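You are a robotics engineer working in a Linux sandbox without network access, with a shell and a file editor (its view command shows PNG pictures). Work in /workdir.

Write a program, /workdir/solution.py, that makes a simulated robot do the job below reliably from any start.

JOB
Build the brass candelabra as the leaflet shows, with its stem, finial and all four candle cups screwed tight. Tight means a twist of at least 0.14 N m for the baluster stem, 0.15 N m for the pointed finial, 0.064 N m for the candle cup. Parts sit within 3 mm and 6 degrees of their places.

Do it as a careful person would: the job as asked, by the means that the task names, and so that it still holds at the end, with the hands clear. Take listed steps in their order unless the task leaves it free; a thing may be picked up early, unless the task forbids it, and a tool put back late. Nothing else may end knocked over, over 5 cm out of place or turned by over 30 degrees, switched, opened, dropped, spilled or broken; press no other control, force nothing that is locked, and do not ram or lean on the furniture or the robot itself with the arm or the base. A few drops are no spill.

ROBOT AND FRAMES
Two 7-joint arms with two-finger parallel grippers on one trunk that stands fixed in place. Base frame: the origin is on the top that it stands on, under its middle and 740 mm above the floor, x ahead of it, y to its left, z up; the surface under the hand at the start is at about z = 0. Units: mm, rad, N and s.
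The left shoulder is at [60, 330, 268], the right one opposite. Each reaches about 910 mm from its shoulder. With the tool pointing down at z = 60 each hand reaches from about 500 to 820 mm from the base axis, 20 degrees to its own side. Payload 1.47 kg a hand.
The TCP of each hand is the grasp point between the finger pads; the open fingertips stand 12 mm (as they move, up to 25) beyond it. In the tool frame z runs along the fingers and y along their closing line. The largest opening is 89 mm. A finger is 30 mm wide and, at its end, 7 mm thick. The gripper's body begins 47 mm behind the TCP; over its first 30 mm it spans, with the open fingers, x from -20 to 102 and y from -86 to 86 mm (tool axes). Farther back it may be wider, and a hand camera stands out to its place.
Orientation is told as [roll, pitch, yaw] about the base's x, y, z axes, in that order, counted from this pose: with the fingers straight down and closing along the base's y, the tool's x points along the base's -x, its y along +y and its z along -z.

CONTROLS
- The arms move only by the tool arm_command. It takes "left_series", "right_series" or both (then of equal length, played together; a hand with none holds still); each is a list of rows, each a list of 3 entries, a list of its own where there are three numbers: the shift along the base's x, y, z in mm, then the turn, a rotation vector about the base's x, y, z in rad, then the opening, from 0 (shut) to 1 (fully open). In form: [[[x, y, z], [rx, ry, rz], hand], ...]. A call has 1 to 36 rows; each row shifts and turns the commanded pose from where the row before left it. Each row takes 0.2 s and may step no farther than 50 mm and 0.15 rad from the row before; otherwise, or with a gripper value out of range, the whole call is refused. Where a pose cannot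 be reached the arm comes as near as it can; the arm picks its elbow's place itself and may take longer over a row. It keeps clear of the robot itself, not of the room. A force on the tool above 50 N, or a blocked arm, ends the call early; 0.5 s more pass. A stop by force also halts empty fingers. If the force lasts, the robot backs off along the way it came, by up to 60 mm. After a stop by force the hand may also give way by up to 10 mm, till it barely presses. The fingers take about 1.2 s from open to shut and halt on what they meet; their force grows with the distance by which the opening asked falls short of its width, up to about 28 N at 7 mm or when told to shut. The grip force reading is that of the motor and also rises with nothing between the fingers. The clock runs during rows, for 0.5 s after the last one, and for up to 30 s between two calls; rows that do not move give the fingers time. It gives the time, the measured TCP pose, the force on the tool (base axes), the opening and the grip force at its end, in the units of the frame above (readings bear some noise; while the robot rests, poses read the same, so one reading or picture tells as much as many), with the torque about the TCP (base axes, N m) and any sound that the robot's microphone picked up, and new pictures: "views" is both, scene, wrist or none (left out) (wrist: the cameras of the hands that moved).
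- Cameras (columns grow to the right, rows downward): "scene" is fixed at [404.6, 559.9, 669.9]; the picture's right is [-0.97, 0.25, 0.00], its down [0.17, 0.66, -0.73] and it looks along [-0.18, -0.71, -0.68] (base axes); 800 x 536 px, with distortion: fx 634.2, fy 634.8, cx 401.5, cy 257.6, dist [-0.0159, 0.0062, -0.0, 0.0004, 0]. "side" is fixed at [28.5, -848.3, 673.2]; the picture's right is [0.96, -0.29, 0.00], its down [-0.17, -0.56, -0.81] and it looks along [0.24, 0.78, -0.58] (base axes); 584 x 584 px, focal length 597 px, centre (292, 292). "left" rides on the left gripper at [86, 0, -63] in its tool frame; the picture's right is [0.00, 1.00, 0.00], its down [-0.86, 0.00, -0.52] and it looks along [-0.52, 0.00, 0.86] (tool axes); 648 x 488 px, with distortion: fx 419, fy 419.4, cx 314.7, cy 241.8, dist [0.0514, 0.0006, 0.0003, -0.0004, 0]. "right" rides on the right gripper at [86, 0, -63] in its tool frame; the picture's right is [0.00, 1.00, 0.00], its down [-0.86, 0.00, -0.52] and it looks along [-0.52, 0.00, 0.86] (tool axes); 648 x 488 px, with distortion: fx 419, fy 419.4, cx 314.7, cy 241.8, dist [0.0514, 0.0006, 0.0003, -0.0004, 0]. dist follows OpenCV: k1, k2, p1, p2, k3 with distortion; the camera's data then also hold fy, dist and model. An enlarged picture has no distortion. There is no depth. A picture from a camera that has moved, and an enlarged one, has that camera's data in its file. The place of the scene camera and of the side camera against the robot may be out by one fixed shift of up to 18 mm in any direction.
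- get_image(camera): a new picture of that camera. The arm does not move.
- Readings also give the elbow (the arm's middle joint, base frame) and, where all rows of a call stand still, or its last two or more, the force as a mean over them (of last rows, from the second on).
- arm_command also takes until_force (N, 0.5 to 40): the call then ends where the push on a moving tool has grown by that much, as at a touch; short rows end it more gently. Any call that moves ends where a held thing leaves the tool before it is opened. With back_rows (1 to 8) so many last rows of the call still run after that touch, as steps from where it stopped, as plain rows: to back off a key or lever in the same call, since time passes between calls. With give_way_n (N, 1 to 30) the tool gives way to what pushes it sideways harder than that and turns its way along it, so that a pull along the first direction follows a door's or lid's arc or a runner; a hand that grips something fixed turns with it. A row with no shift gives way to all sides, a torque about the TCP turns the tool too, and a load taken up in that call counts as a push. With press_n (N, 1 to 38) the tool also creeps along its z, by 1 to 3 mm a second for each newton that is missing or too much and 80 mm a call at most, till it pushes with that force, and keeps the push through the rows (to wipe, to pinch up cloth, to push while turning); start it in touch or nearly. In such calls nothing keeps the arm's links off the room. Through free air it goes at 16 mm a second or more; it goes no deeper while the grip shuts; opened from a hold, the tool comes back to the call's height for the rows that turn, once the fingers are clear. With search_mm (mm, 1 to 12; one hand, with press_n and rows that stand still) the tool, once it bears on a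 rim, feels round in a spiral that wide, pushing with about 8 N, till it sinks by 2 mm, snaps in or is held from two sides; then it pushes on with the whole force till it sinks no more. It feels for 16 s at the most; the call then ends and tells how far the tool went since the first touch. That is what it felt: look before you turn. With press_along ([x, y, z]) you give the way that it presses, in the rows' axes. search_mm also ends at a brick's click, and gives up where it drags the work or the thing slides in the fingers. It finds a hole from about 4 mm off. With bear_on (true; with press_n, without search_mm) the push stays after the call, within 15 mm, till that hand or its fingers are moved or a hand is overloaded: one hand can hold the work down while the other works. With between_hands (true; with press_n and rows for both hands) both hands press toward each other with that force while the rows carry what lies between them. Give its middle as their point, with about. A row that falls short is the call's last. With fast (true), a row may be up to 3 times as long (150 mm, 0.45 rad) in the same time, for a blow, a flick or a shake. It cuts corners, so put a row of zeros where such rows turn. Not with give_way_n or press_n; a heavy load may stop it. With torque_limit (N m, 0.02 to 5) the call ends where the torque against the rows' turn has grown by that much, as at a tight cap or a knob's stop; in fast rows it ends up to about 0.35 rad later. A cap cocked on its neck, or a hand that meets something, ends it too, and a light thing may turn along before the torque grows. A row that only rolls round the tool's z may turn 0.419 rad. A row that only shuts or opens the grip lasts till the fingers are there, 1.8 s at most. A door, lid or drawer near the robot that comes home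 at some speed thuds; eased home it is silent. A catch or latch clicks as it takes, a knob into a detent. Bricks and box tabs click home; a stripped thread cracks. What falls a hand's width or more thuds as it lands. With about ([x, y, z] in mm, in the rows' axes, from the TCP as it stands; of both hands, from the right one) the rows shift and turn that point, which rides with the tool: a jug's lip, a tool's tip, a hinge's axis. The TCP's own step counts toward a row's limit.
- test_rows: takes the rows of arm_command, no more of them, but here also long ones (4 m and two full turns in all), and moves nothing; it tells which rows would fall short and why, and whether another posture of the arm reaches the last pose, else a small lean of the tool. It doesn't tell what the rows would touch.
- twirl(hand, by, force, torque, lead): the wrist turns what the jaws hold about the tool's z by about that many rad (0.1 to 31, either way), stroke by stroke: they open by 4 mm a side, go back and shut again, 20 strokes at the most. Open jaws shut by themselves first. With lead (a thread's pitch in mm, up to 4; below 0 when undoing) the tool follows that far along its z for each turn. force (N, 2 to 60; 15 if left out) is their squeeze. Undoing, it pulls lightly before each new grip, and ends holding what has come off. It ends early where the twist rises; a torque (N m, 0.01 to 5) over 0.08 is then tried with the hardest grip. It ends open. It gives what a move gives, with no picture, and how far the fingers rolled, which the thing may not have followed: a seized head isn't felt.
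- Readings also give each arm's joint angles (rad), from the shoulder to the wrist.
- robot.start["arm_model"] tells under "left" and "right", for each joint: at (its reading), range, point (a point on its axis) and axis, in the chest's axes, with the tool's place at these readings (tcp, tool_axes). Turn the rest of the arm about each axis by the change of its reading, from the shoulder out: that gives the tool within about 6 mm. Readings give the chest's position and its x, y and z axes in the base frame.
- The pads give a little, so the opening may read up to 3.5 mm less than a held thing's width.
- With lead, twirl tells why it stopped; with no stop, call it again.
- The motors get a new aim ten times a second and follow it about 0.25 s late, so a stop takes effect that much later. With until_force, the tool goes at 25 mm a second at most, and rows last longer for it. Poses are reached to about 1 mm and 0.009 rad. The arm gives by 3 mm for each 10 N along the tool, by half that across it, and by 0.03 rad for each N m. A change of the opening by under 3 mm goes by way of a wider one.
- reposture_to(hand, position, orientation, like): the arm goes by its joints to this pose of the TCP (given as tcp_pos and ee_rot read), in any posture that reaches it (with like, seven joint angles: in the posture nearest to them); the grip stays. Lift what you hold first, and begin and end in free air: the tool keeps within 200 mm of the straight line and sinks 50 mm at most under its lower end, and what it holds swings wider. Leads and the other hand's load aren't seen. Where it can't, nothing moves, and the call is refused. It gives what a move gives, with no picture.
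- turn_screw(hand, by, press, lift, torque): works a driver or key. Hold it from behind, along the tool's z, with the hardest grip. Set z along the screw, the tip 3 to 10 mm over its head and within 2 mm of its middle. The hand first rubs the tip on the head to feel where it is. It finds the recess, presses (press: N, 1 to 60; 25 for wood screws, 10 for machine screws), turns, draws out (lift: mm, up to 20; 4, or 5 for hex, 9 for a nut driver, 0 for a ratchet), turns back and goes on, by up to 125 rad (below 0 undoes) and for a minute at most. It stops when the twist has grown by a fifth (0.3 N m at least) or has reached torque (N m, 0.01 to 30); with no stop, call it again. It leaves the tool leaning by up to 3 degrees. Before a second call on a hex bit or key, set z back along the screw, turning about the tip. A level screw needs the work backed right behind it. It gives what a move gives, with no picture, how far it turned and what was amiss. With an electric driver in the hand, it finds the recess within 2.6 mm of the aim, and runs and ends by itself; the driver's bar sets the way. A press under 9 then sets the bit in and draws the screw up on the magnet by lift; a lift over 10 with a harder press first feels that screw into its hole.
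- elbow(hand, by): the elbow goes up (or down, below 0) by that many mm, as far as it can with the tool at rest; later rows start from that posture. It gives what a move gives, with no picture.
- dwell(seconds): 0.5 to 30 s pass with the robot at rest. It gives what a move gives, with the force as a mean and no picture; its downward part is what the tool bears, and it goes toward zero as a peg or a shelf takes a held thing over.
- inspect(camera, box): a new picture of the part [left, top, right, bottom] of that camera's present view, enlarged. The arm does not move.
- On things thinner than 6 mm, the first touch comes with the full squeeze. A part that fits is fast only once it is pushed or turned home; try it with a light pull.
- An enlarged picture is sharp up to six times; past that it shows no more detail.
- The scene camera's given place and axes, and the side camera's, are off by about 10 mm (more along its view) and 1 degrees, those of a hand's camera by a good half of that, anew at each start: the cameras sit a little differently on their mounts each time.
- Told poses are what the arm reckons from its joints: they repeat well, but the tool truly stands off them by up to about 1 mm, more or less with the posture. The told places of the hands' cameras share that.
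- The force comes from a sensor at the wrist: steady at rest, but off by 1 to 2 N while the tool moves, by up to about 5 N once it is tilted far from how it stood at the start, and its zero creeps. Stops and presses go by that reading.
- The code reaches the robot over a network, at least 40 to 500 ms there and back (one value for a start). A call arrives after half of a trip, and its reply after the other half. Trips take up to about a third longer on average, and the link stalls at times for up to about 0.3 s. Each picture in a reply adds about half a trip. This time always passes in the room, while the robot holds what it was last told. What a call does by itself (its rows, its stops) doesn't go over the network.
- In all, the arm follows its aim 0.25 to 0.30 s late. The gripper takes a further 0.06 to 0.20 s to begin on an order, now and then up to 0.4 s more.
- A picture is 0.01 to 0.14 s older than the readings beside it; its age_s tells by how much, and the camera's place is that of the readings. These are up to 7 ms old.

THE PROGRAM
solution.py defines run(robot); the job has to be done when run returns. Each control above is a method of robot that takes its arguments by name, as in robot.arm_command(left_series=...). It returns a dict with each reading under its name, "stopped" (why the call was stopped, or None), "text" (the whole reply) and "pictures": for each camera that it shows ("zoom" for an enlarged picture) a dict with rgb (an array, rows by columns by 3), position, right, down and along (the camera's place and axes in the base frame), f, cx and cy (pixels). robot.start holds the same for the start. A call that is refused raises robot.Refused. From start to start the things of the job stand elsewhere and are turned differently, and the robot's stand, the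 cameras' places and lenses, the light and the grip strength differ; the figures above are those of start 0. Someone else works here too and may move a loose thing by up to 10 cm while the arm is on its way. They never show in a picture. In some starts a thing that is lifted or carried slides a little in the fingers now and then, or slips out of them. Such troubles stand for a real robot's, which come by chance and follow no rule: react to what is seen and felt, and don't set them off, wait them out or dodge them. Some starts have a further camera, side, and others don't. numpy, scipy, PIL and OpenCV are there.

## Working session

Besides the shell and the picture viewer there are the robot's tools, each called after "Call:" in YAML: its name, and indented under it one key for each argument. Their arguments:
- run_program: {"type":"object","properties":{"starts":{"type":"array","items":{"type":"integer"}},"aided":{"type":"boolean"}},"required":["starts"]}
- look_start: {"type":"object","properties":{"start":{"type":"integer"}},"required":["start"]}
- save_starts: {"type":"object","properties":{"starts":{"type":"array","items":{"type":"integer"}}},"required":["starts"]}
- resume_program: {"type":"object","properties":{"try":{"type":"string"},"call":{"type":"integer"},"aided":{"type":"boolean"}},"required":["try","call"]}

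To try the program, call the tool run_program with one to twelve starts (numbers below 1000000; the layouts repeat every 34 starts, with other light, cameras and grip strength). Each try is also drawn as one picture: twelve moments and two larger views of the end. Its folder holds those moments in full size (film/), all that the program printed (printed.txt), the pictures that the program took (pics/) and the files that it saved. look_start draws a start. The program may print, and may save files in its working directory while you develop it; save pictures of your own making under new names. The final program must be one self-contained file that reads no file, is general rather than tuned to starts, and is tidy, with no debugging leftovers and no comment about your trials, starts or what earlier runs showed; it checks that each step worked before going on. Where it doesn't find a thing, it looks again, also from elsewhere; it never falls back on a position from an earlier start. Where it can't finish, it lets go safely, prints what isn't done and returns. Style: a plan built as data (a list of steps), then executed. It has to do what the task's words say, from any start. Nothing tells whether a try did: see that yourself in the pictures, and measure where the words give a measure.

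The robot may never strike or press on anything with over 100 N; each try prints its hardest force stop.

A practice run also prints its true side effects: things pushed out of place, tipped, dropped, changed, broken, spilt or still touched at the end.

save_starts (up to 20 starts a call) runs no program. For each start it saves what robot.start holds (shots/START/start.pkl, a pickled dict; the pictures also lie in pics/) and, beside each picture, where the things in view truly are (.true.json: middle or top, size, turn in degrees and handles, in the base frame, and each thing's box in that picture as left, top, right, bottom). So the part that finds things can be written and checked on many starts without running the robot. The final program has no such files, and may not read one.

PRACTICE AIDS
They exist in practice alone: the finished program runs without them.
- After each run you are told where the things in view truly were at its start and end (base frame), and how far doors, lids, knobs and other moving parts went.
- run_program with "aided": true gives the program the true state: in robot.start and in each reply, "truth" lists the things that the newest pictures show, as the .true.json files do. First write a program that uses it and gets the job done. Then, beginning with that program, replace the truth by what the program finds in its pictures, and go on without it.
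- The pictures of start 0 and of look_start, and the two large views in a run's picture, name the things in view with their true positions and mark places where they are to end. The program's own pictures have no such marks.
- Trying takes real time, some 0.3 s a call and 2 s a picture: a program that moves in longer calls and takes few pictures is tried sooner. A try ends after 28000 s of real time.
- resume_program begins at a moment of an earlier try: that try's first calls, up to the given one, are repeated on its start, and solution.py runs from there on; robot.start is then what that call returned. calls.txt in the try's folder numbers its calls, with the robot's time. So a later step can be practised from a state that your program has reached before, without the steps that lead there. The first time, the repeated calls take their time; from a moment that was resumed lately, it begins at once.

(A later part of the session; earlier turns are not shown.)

View /workdir/start0/pics/000_scene.png

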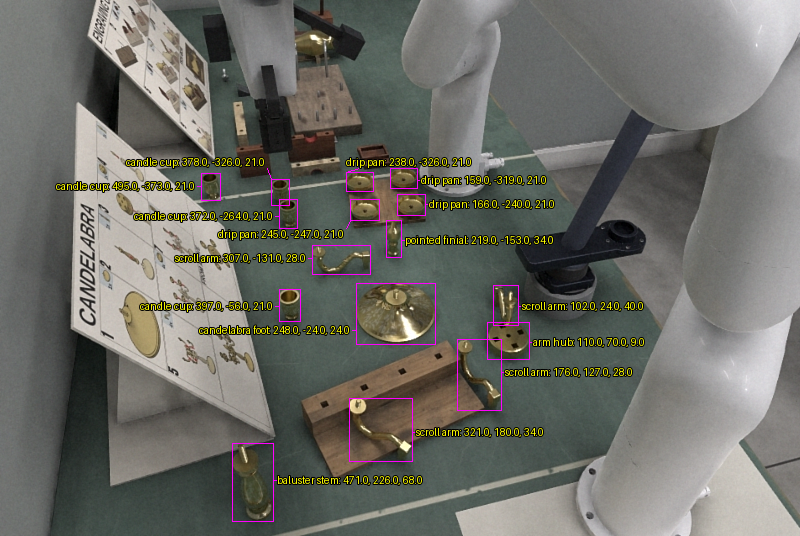

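```bash
cd /workdir && ls runs/008_start12 runs/007_start6; cut -c1-260 runs/008_start12/printed.txt | head -90; cat runs/008_start12/solution.py | head -80
```

```text
runs/007_start6:
calls.txt
film
film.png
pics
pics.pkl
printed.txt
solution.py

runs/008_start12:
calls.txt
film
film.png
pics
pics.pkl
printed.txt
solution.py
   like [-0.84 -0.4   0.    2.23  0.    1.32  1.3 ]
[7] reposture_to t=5.0 p=[300.1, -600.1, 300.3] r=[0.0, 0.003, 0.998] F=[0.1, 0.4, 0.0] T=[-0.07, 0.02, 0.0] gap=88.9 gf=0.0 q=[-0.827, -0.4, -0.012, 2.225, -0.009, 1.314, 1.306] stop=None []
[437.0, 7.0] [306.  62.]
   like [ 0.71  0.06  0.    1.79  0.    1.29 -2.14]
[10] reposture_to t=6.3 p=[437.7, 7.2, 289.7] r=[0.0, 0.002, 0.29] F=[-0.2, 0.0, 0.0] T=[0.01, -0.05, 0.02] gap=88.9 gf=0.0 q=[0.616, 0.063, 0.094, 1.789, -0.003, 1.292, -2.142] stop=None []
[13] go t=7.8 p=[437.2, 7.1, 132.6] r=[0.0, -0.002, 0.29] F=[0.1, 0.0, 0.2] T=[0.0, 0.0, 0.0] gap=52.8 gf=0.1 q=[0.691, 0.204, 0.017, 2.08, -0.007, 0.857, -2.138] stop=None []
[15] go t=9.3 p=[436.7, 6.7, 102.1] r=[0.0, -0.002, 0.29] F=[0.1, -0.3, 0.0] T=[0.04, 0.01, 0.0] gap=52.8 gf=0.2 q=[0.688, 0.255, 0.023, 2.11, -0.01, 0.777, -2.135] stop=None []
[17] grip t=10.8 p=[436.7, 6.7, 102.2] r=[0.0, -0.002, 0.29] F=[0.0, -0.3, 0.0] T=[0.06, 0.0, 0.0] gap=25.2 gf=23.2 q=[0.688, 0.255, 0.023, 2.108, -0.01, 0.777, -2.133] stop=None []
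[20] go t=12.1 p=[436.6, 7.8, 121.9] r=[0.0, -0.002, 0.291] F=[-0.1, 0.2, -3.5] T=[-0.03, -0.03, -0.02] gap=25.5 gf=23.1 q=[0.682, 0.218, 0.026, 2.094, -0.01, 0.829, -2.135] stop=None []
[23] go t=13.7 p=[436.8, 7.1, 289.9] r=[0.0, -0.002, 0.29] F=[-0.3, 0.0, -3.7] T=[-0.01, -0.04, 0.0] gap=25.5 gf=22.8 q=[0.661, 0.058, 0.049, 1.794, -0.005, 1.288, -2.14] stop=None []
   like [ 0.83 -0.39  0.    2.25  0.    1.28  2.79]
[34] reposture_to t=20.1 p=[306.1, 61.9, 289.8] r=[0.002, 0.0, -1.178] F=[-0.4, 0.2, -3.8] T=[-0.02, -0.06, 0.0] gap=25.5 gf=23.2 q=[0.771, -0.389, 0.049, 2.246, 0.017, 1.285, 2.775] stop=None []
[40] go t=22.4 p=[306.4, 61.7, 156.8] r=[0.0, -0.002, -1.178] F=[1.5, -2.5, -0.6] T=[0.02, 0.08, 0.01] gap=25.5 gf=23.1 q=[0.778, -0.258, 0.047, 2.529, 0.017, 0.869, 2.777] stop=None []
[41] down t=23.5 p=[306.5, 61.6, 156.8] r=[0.0, 0.0, -1.178] F=[0.6, -1.1, -2.4] T=[-0.04, 0.0, 0.01] gap=25.5 gf=22.9 q=[0.778, -0.257, 0.049, 2.527, 0.017, 0.873, 2.777] stop=stopped in row 2 (left hand): the force on the tool changed by as much as was asked
[44] press t=25.0 p=[306.5, 61.6, 156.8] r=[0.0, 0.0, -1.178] F=[-0.6, 0.7, 2.6] T=[0.0, 0.08, 0.01] gap=25.5 gf=23.0 q=[0.777, -0.257, 0.051, 2.525, 0.017, 0.873, 2.777] stop=None []
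  pic 0 scene stem [355, 286, 420, 334]
   TRUTH {'name': 'baluster stem', 'centre': [306.0, 62.0, 107.0], 'size': [30.0, 30.0, 135.0], 'yaw': -63.0, 'tilt': 0, 'foot_top_z': [39.0, 174.0]}
[53] fwd t=28.5 p=[306.5, 61.8, 155.9] r=[-0.002, -0.004, -0.227] F=[2.0, 0.7, 3.0] T=[0.0, -0.04, 0.02] gap=25.5 gf=22.9 q=[1.466, -0.316, -0.625, 2.525, -0.237, 0.887, -2.351] stop=None []
  pic 1 scene stem [355, 286, 420, 334]
   TRUTH {'name': 'baluster stem', 'centre': [306.0, 62.0, 106.0], 'size': [30.0, 30.0, 135.0], 'yaw': -8.0, 'tilt': 0, 'foot_top_z': [38.0, 173.0]}
[66] back t=34.5 p=[306.2, 62.1, 153.7] r=[0.0, -0.004, -1.175] F=[-0.6, 0.1, 0.2] T=[0.0, -0.07, 0.03] gap=25.5 gf=22.7 q=[0.73, -0.257, 0.096, 2.538, 0.033, 0.857, 2.768] stop=None []
[74] fwd t=37.8 p=[305.9, 61.7, 152.4] r=[0.0, 0.002, -0.229] F=[-0.4, 0.4, 3.5] T=[0.02, 0.01, 0.02] gap=25.5 gf=22.9 q=[1.44, -0.302, -0.602, 2.529, -0.22, 0.878, -2.368] stop=None []
[82] back t=42.6 p=[306.2, 62.2, 151.6] r=[0.001, -0.004, -1.18] F=[1.2, 0.6, 0.1] T=[-0.02, -0.07, 0.03] gap=25.5 gf=23.2 q=[0.761, -0.253, 0.066, 2.539, 0.021, 0.85, 2.775] stop=None []
[90] fwd t=45.9 p=[305.8, 61.8, 150.7] r=[0.0, 0.002, -0.23] F=[0.0, -0.3, 0.0] T=[0.04, -0.03, 0.0] gap=25.5 gf=22.8 q=[1.445, -0.297, -0.606, 2.531, -0.218, 0.871, -2.37] stop=None []
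  pic 2 scene stem [355, 286, 420, 334]
   TRUTH {'name': 'baluster stem', 'centre': [306.0, 62.0, 103.0], 'size': [30.0, 30.0, 135.0], 'yaw': 100.0, 'tilt': 0, 'foot_top_z': [36.0, 171.0]}
[99] back t=51.0 p=[306.0, 62.2, 150.9] r=[0.002, 0.003, -1.178] F=[-1.1, -0.8, 0.8] T=[0.04, -0.06, 0.02] gap=25.2 gf=23.2 q=[0.73, -0.248, 0.098, 2.536, 0.028, 0.855, 2.77] stop=None []
[110] fwd t=54.4 p=[305.4, 62.0, 149.5] r=[-0.002, 0.0, -0.228] F=[-0.7, -0.8, -0.1] T=[0.03, -0.08, 0.03] gap=25.2 gf=23.2 q=[1.421, -0.295, -0.583, 2.536, -0.209, 0.864, -2.375] stop=None []
[117] back t=59.0 p=[305.9, 62.3, 148.7] r=[0.001, -0.004, -1.175] F=[-0.4, -0.2, 0.0] T=[0.03, -0.05, 0.03] gap=25.5 gf=22.8 q=[0.744, -0.248, 0.084, 2.545, 0.028, 0.841, 2.773] stop=None []
[127] fwd t=62.5 p=[305.8, 61.9, 147.4] r=[-0.002, 0.0, 0.359] F=[-1.2, 0.2, 0.2] T=[-0.03, -0.03, -0.2] gap=25.2 gf=23.3 q=[1.34, -0.276, -0.506, 2.541, -0.176, 0.85, -1.815] stop=stopped in row 13 (left hand): the torque grew by the amount asked; the command
  pic 3 scene stem [355, 286, 420, 334]
   TRUTH {'name': 'baluster stem', 'centre': [305.0, 62.0, 102.0], 'size': [30.0, 30.0, 135.0], 'yaw': -81.0, 'tilt': 0, 'foot_top_z': [34.0, 169.0]}
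[133] back t=65.2 p=[305.6, 62.2, 147.5] r=[0.0, 0.0, 0.97] F=[-2.4, 0.9, 0.3] T=[0.08, 0.01, 0.02] gap=25.5 gf=22.8 q=[1.239, -0.264, -0.407, 2.541, -0.138, 0.848, -1.236] stop=None []
[135] fine t=66.3 p=[306.0, 62.4, 147.4] r=[0.002, 0.002, 0.895] F=[-1.2, 0.1, 0.0] T=[0.04, -0.03, 0.2] gap=25.5 gf=23.1 q=[1.248, -0.264, -0.417, 2.541, -0.138, 0.85, -1.311] stop=None []
[138] fine t=67.4 p=[306.1, 62.4, 147.4] r=[0.002, 0.001, 0.815] F=[-0.8, 0.1, 0.2] T=[0.01, -0.06, 0.14] gap=25.5 gf=22.6 q=[1.255, -0.265, -0.426, 2.541, -0.141, 0.85, -1.389] stop=None []
[140] fine t=68.5 p=[305.9, 62.1, 147.4] r=[0.002, 0.002, 0.736] F=[-1.5, -0.9, -0.1] T=[-0.01, -0.06, 0.22] gap=25.2 gf=22.8 q=[1.264, -0.265, -0.433, 2.541, -0.145, 0.848, -1.464] stop=None []
[144] back t=71.0 p=[305.6, 62.0, 146.9] r=[0.003, 0.0, 1.332] F=[-2.4, -1.2, 0.3] T=[0.04, 0.01, 0.02] gap=25.5 gf=22.8 q=[1.216, -0.258, -0.384, 2.541, -0.126, 0.846, -0.881] stop=None []
[148] fine t=72.9 p=[306.2, 62.5, 146.9] r=[0.004, -0.002, 1.257] F=[0.0, 2.6, 0.1] T=[0.04, -0.04, 0.13] gap=25.5 gf=22.9 q=[1.223, -0.257, -0.393, 2.538, -0.129, 0.85, -0.956] stop=None []
[152] fine t=74.8 p=[305.8, 62.0, 147.2] r=[0.0, 0.006, 1.169] F=[-0.6, -1.2, -0.1] T=[0.0, -0.07, 0.06] gap=25.5 gf=23.3 q=[1.232, -0.262, -0.401, 2.543, -0.131, 0.843, -1.044] stop=None []
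[154] fine t=75.9 p=[306.3, 62.6, 147.1] r=[0.004, 0.005, 1.1] F=[0.1, 0.6, -0.1] T=[-0.01, -0.01, 0.14] gap=25.2 gf=22.5 q=[1.239, -0.262, -0.412, 2.539, -0.131, 0.848, -1.115] stop=None []
[157] fine t=77.0 p=[306.3, 62.7, 147.2] r=[0.002, 0.005, 1.012] F=[0.5, -0.6, -0.7] T=[0.0, -0.02, 0.13] gap=25.2 gf=23.2 q=[1.248, -0.264, -0.421, 2.541, -0.134, 0.848, -1.199] stop=None []
[160] fine t=78.0 p=[306.2, 62.3, 147.2] r=[0.004, 0.005, 0.935] F=[0.0, -0.1, -0.1] T=[-0.02, -0.01, 0.14] gap=25.2 gf=23.0 q=[1.257, -0.264, -0.428, 2.539, -0.138, 0.848, -1.274] stop=None []
[162] fine t=79.1 p=[305.9, 62.5, 147.2] r=[0.0, 0.002, 0.853] F=[-0.3, 0.1, -0.3] T=[-0.03, -0.08, 0.1] gap=25.2 gf=23.2 q=[1.264, -0.267, -0.433, 2.543, -0.145, 0.846, -1.346] stop=None []
  pic 4 scene stem [355, 286, 420, 334]
   TRUTH {'name': 'baluster stem', 'centre': [306.0, 63.0, 102.0], 'size': [30.0, 30.0, 135.0], 'yaw': -97.0, 'tilt': 0, 'foot_top_z': [34.0, 169.0]}
[167] grip t=81.5 p=[306.1, 62.2, 147.0] r=[0.0, 0.002, 0.845] F=[-0.2, 0.0, 0.1] T=[0.01, -0.03, 0.01] gap=42.7 gf=0.0 q=[1.265, -0.265, -0.435, 2.541, -0.145, 0.846, -1.356] stop=None []
[169] go t=82.9 p=[305.7, 63.0, 289.6] r=[-0.002, 0.002, 0.845] F=[-0.7, 0.3, 0.0] T=[-0.01, -0.07, 0.0] gap=42.7 gf=0.1 q=[1.278, -0.429, -0.377, 2.248, -0.159, 1.297, -1.321] stop=None []
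  pic 5 scene foot [356, 299, 419, 346]
   TRUTH {'name': 'candelabra foot', 'centre': [306.0, 63.0, 24.0], 'size': [116.0, 116.0, 48.0], 'yaw': -104.0, 'tilt': 0, 'foot_top_z': [0.0, 48.0]}
   like [ 0.89  0.38  0.    1.37  0.    1.39 -2.14]
[173] reposture_to t=85.2 p=[430.1, -122.4, 290.2] r=[0.003, 0.002, 0.113] F=[0.0, -0.2, 0.1] T=[0.03, 0.01, 0.0] gap=42.7 gf=0.1 q=[0.86, 0.384, 0.033, 1.36, -0.014, 1.401, -2.136] stop=None []
[176] go t=87.2 p=[430.0, -121.7, 55.8] r=[0.002, 0.0, 0.113] F=[-0.1, -0.2, 0.0] T=[0.03, -0.01, 0.0] gap=80.1 gf=0.0 q=[0.852, 0.59, 0.037, 1.74, -0.03, 0.813, -2.124] stop=None []
[178] go t=88.7 p=[429.8, -122.4, 25.6] r=[0.002, 0.0, 0.113] F=[-0.4, -0.1, 0.2] T=[0.02, -0.06, 0.0] gap=80.1 gf=0.0 q=[0.85, 0.648, 0.042, 1.745, -0.038, 0.752, -2.117] stop=None []
[182] grip t=90.6 p=[429.8, -122.2, 26.2] r=[0.002, 0.0, 0.113] F=[-0.4, 0.1, 0.1] T=[0.0, -0.05, 0.01] gap=0.0 gf=17.6 q=[0.848, 0.646, 0.042, 1.745, -0.038, 0.752, -2.117] stop=None []
[184] go t=91.9 p=[430.3, -122.4, 46.7] r=[0.0, -0.002, 0.113] F=[-0.2, -0.2, 0.5] T=[0.03, -0.04, 0.0] gap=0.0 gf=17.4 q=[0.843, 0.607, 0.047, 1.742, -0.04, 0.794, -2.117] stop=None []
[187] go t=94.0 p=[430.0, -121.5, 290.9] r=[0.0, -0.002, 0.113] F=[-0.2, -0.1, 0.4] T=[0.03, -0.03, 0.01] gap=0.0 gf=18.0 q=[0.841, 0.379, 0.058, 1.368, -0.023, 1.396, -2.131] stop=None []
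   like [ 0.83 -0.39  0.    2.25  0.    1.29 -2.14]
[190] reposture_to t=95.8 p=[305.9, 63.4, 290.0] r=[-0.002, -0.005, 0.173] F=[0.2, 0.4, -0.2] T=[-0.06, 0.04, 0.01] gap=0.0 gf=17.7 q=[0.824, -0.398, 0.003, 2.253, -0.002, 1.281, -2.142] stop=None []
[193] go t=97.7 p=[305.9, 63.2, 199.5] r=[0.0, -0.003, 0.173] F=[0.0, 0.1, 0.3] T=[-0.01, 0.01, 0.0] gap=0.0 gf=17.1 q=[0.822, -0.33, 0.005, 2.459, -0.002, 1.009, -2.142] stop=None []
[196] down t=99.3 p=[305.7, 63.2, 194.1] r=[0.0, -0.003, 0.173] F=[-0.1, 0.1, 0.8] T=[0.01, 0.0, 0.0] gap=0.0 gf=17.4 q=[0.822, -0.323, 0.005, 2.47, -0.002, 0.991, -2.142] stop=stopped in row 4 (left hand): the force on the tool changed by as much as was asked
[199] press t=100.8 p=[306.4, 62.7, 193.8] r=[-0.002, -0.003, 0.173] F=[-1.6, 2.6, 7.0] T=[0.06, 0.03, 0.0] gap=0.0 gf=16.5 q=[0.822, -0.321, 0.005, 2.47, -0.002, 0.99, -2.142] stop=None []
  pic 6 scene hub [353, 239, 421, 290]
   TRUTH {'name': 'arm hub', 'centre': [424.0, -34.0, 9.0], 'size': [55.0, 55.0, 18.0], 'yaw': -122.0, 'tilt': 0, 'foot_top_z': [0.0, 18.0]}
[229] search t=118.0 p=[308.4, 65.6, 194.1] r=[-0.005, -0.003, 0.173] F=[-2.7, 0.2, 7.8] T=[0.01, 0.03, -0.01] gap=0.0 gf=17.5 q=[0.817, -0.325, 0.0, 2.473, 0.0, 0.988, -2.152] stop=None ['the left tool went since the first touch: [2.1, 3.1, 0.0]']
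  pic 7 scene hub [353, 239, 421, 290]
   TRUTH {'name': 'arm hub', 'centre': [424.0, -34.0, 9.0], 'size': [55.0, 55.0, 18.0], 'yaw': -122.0, 'tilt': 0, 'foot_top_z': [0.0, 18.0]}
[233] down t=119.3 p=[308.3, 66.3, 193.9] r=[-0.005, -0.003, 0.173] F=[-0.4, -0.4, 0.1] T=[0.04, -0.01, 0.0] gap=0.0 gf=18.4 q=[0.817, -0.328, -0.002, 2.475, 0.0, 0.988, -2.154] stop=stopped in row 2 (left hand): the force on the tool changed by as much as was
[235] grip t=121.2 p=[308.8, 66.8, 194.0] r=[0.004, 0.003, 0.173] F=[-0.1, 0.1, 0.1] T=[-0.01, 0.0, 0.0] gap=75.6 gf=0.0 q=[0.815, -0.319, -0.002, 2.466, 0.0, 1.0, -2.155] stop=None []
[237] go t=122.5 p=[306.4, 64.0, 289.8] r=[-0.002, 0.0, 0.173] F=[-0.2, 0.0, -0.1] T=[0.0, -0.01, -0.01] gap=75.6 gf=0.0 q=[0.817, -0.394, 0.005, 2.251, 0.002, 1.283, -2.147] stop=None []
  pic 8 scene hub [353, 239, 421, 290]
   TRUTH {'name': 'arm hub', 'centre': [424.0, -34.0, 9.0], 'size': [55.0, 55.0, 18.0], 'yaw': -122.0, 'tilt': 0, 'foot_top_z': [0.0, 18.0]}
   like [ 1.27 -0.08  0.    1.96  0.    1.27 -2.14]
[240] reposture_to t=124.2 p=[195.2, -103.4, 290.2] r=[-0.001, 0.002, -0.265] F=[0.2, 0.2, -0.1] T=[-0.01, 0.03, 0.0] gap=75.6 gf=0.0 q=[1.22, -0.084, 0.045, 1.955, 0.005, 1.271, -2.143] stop=None []
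[243] go t=126.0 p=[195.9, -103.0, 85.2] r=[0.003, 0.003, -0.267] F=[0.0, 0.4, 0.0] T=[-0.07, 0.0, 0.0] gap=53.5 gf=0.0 q=[1.187, 0.173, 0.08, 2.283, -0.021, 0.693, -2.126] stop=None []
[245] go t=127.5 p=[196.1, -103.0, 55.0] r=[0.002, 0.002, -0.267] F=[-0.1, -0.1, 0.3] T=[0.01, -0.01, 0.01] gap=53.5 gf=0.0 q=[1.182, 0.239, 0.084, 2.299, -0.035, 0.606, -2.117] stop=None []
[247] grip t=128.9 p=[196.1, -103.0, 54.9] r=[0.002, 0.002, -0.267] F=[-0.1, -0.1, 0.3] T=[0.01, 0.0, 0.01] gap=23.4 gf=23.4 q=[1.182, 0.239, 0.084, 2.299, -0.035, 0.606, -2.117] stop=None []
[249] go t=130.2 p=[195.7, -102.7, 75.5] r=[0.002, 0.002, -0.267] F=[0.0, -0.2, -1.2] T=[0.03, 0.01, 0.0] gap=23.4 gf=22.7 q=[1.176, 0.192, 0.091, 2.292, -0.028, 0.661, -2.121] stop=None []
[252] go t=131.9 p=[195.7, -102.1, 290.0] r=[0.002, 0.002, -0.267] F=[0.2, 0.3, -1.4] T=[-0.02, 0.03, 0.0] gap=23.4 gf=22.9 q=[1.133, -0.084, 0.129, 1.955, 0.012, 1.272, -2.152] stop=None []
   like [ 0.83 -0.39  0.    2.25  0.    1.29  2.79]
[263] reposture_to t=138.3 p=[305.6, 63.3, 290.3] r=[0.0, 0.0, -1.178] F=[0.4, -0.1, -1.2] T=[0.02, 0.06, 0.0] gap=23.4 gf=23.1 q=[0.799, -0.393, 0.023, 2.248, 0.01, 1.286, 2.782] stop=None []
[266] go t=140.0 p=[306.0, 63.3, 229.5] r=[-0.002, 0.0, -1.178] F=[-0.4, -0.1, -1.4] T=[0.02, -0.05, 0.0] gap=23.4 gf=22.7 q=[0.785, -0.361, 0.037, 2.396, 0.016, 1.105, 2.775] stop=None []
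[271] down t=142.1 p=[306.3, 62.4, 218.4] r=[0.0, 0.0, -1.178] F=[-0.9, 0.0, 0.3] T=[-0.02, -0.05, 0.01] gap=23.4 gf=23.2 q=[0.782, -0.347, 0.042, 2.417, 0.017, 1.07, 2.777] stop=stopped in row 7 (left hand): the force on the tool changed by as much as was ask
[273] press t=143.6 p=[306.4, 62.3, 218.4] r=[0.0, -0.002, -1.178] F=[-2.7, 1.5, 5.9] T=[-0.01, 0.0, 0.01] gap=23.4 gf=22.6 q=[0.78, -0.347, 0.042, 2.419, 0.017, 1.068, 2.775] stop=None []
  pic 9 scene finial [352, 224, 421, 276]
   TRUTH {'name': 'pointed finial', 'centre': [306.0, 62.0, 197.0], 'size': [24.0, 24.0, 68.0], 'yaw': 40.0, 'tilt': 0, 'foot_top_z': [163.0, 231.0]}
[282] fwd t=147.1 p=[306.2, 62.4, 217.3] r=[-0.002, 0.0, -0.22] F=[-2.1, 1.6, 6.7] T=[0.13, 0.0, 0.02] gap=23.4 gf=23.1 q=[1.648, -0.476, -0.737, 2.407, -0.347, 1.122, -2.239] stop=None []
  pic 10 scene finial [352, 224, 421, 276]
   TRUTH {'name': 'pointed finial', 'centre': [306.0, 63.0, 196.0], 'size': [24.0, 24.0, 68.0], 'yaw': 94.0, 'tilt': 0, 'foot_top_z': [162.0, 230.0]}
[292] back t=153.1 p=[305.8, 63.3, 213.2] r=[0.0, -0.002, -1.174] F=[-0.9, 0.0, 0.0] T=[-0.02, -0.01, 0.02] gap=23.4 gf=23.2 q=[0.749, -0.347, 0.072, 2.433, 0.03, 1.054, 2.768] stop=None []
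[299] fwd t=156.4 p=[305.3, 62.9, 212.2] r=[-0.004, 0.002, -0.225] F=[-2.9, -2.4, 0.1] T=[-0.01, -0.02, 0.01] gap=23.4 gf=23.0 q=[1.639, -0.473, -0.737, 2.421, -0.344, 1.107, -2.248] stop=None []
import sys; sys.path.insert(0,'/workdir/dev')
from ex import *
Z=[0,0,0]
def run(robot):
    e=Ex(robot); L='left'; Rr='right'
    T=robot.start['truth']
    def near(n,xy,T=T): return min([t for t in T if n in t['name'] and t['tilt']<3] or [dict(centre=[0,0,0],yaw=0,tilt=-1)],key=lambda t:np.linalg.norm(np.array(t['centre'][:2])-xy))
    def truth(n,at,size=80):
        e.pic('scene',n,at,size); t=e.pics[-1]['truth']; c=[a for a in t if n in a['name']]
        t=min(c,key=lambda a:np.linalg.norm(np.array(a['centre'])-at)) if c else None; print('   TRUTH',t,flush=True); return t
    def az(p): return np.arctan2(p[1]-330,p[0]-60)
    def pick(xy,z,w,yaw=None):
        e.rep(L,[*xy,290],rpy(0,0,az(xy)+1 if yaw is None else yaw)); e.go(L,[*xy,z+30],g=w); e.go(L,[*xy,z],step=15,still=1); e.grip(L,0); e.go(L,[*xy,z+20],step=10); e.go(L,[*xy,290])
    def seat(xy,z,yaw,press=6):
        e.rep(L,[*xy,290],rpy(0,0,yaw)); e.go(L,[*xy,z+5],step=25,still=2)
        e.go(L,[*xy,z-20],step=2.5,until_force=3,tag='down')
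        e.rows(L,[[Z,Z,0]]*4,'press',press_n=press)
    def screw(name,xy,zc,w,pitch,lim):
        n=13
        fwd=[[[0,0,-pitch*.41/6.283],[0,0,-.41],0]]*n
        for k in range(16):
            y0=e.last['left_ee_rot'][2]
            r=e.rows(L,fwd,'fwd',torque_limit=lim)
            if k%2==0 or r['stopped']: truth(name,[*xy,zc])
            if r['stopped']: break
            e.rows(L,[[Z,Z,w]]+[[Z,[0,0,.41],w]]*n+[[Z,Z,0]],'back')
        for lim2 in (lim,lim):
            e.rows(L,[[Z,Z,w]]+[[Z,[0,0,.3],w]]*2+[[Z,Z,0]],'back')
            for k in range(6):
                r=e.rows(L,[[Z,[0,0,-.04],0]]*2,'fine')
                if abs(r['left_wrist_torque'][2])>lim2: break
        truth(name,[*xy,zc]); e.grip(L,w+.1); e.go(L,[*xy,290])
    try:
        e.rep(Rr,[300,-600,300],rpy(0,0,1))
        s=near('stem',[0,0])['centre'][:2]; f=np.array(near('foot',[0,0])['centre'][:2]); print(s,f)
        pick(s,102,.6); 
        if e.last['left_finger_gap']<20: return
        seat(f,102+48,az(f)-.35); truth('stem',[*f,60]); screw('stem',f,60,.38,1.25,.2)
        f=np.array(truth('foot',[*f,30])['centre'][:2])
        h=near('hub',[0,0]); pick(h['centre'][:2],26,.9); seat(f,195,az(f)+1); t=truth('hub',[*f,160])
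        if e.last['left_tcp_pos'][2]>185: e.rows(L,[[Z,Z,0]]*4,'search',press_n=8,search_mm=4); t=truth('hub',[*f,160])
        e.go(L,[*e.cmd[L][0][:2],160],step=3,until_force=4,tag='down'); e.grip(L,.85); e.go(L,[*f,290]); t=truth('hub',[*f,160])
        pick(near('finial',[0,0])['centre'][:2],55,.6); seat(f,224,az(f)-.35); truth('finial',[*f,190]); screw('finial',f,190,.36,1.,.2)
        t=truth('hub',[*f,160]); a=np.radians(t['yaw']); a+=np.pi/2*np.round((az(f)+1-a)/(np.pi/2)); u=np.array([np.cos(a),np.sin(a)])
        t=near('scroll',[400,100]); b=np.radians(t['yaw']); pick(np.array(t['centre'][:2])-14*np.array([np.cos(b),np.sin(b)]),42,.45,b+np.pi)
        seat(f+43*u,42+158,a+np.pi); truth('scroll',[*(f+50*u),170],120)
        if e.last['left_tcp_pos'][2]>195: e.rows(L,[[Z,Z,0]]*4,'search',press_n=8,search_mm=4)
        e.grip(L,.3); e.by(L,[0,0,100]); t=truth('scroll',[*(f+50*u),170],120)
        b=np.radians(t['yaw']); c=np.array(t['centre'][:2])+34*np.array([np.cos(b),np.sin(b)])
        pick(near('pan',[300,0])['centre'][:2],38,.8); seat(c,199.3+22,a+np.pi); truth('pan',[*c,190])
        if e.last['left_tcp_pos'][2]>215: e.rows(L,[[Z,Z,0]]*4,'search',press_n=6,search_mm=4)
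        e.grip(L,.8); e.by(L,[0,0,70]); t=truth('pan',[*c,190])
        pick(near('cup',[450,-50])['centre'][:2],44,.6); seat(c,199.3+44,az(c)-.35); truth('cup',[*c,200]); screw('cup',c,200,.41,1.,.1)
    finally: e.save()
```

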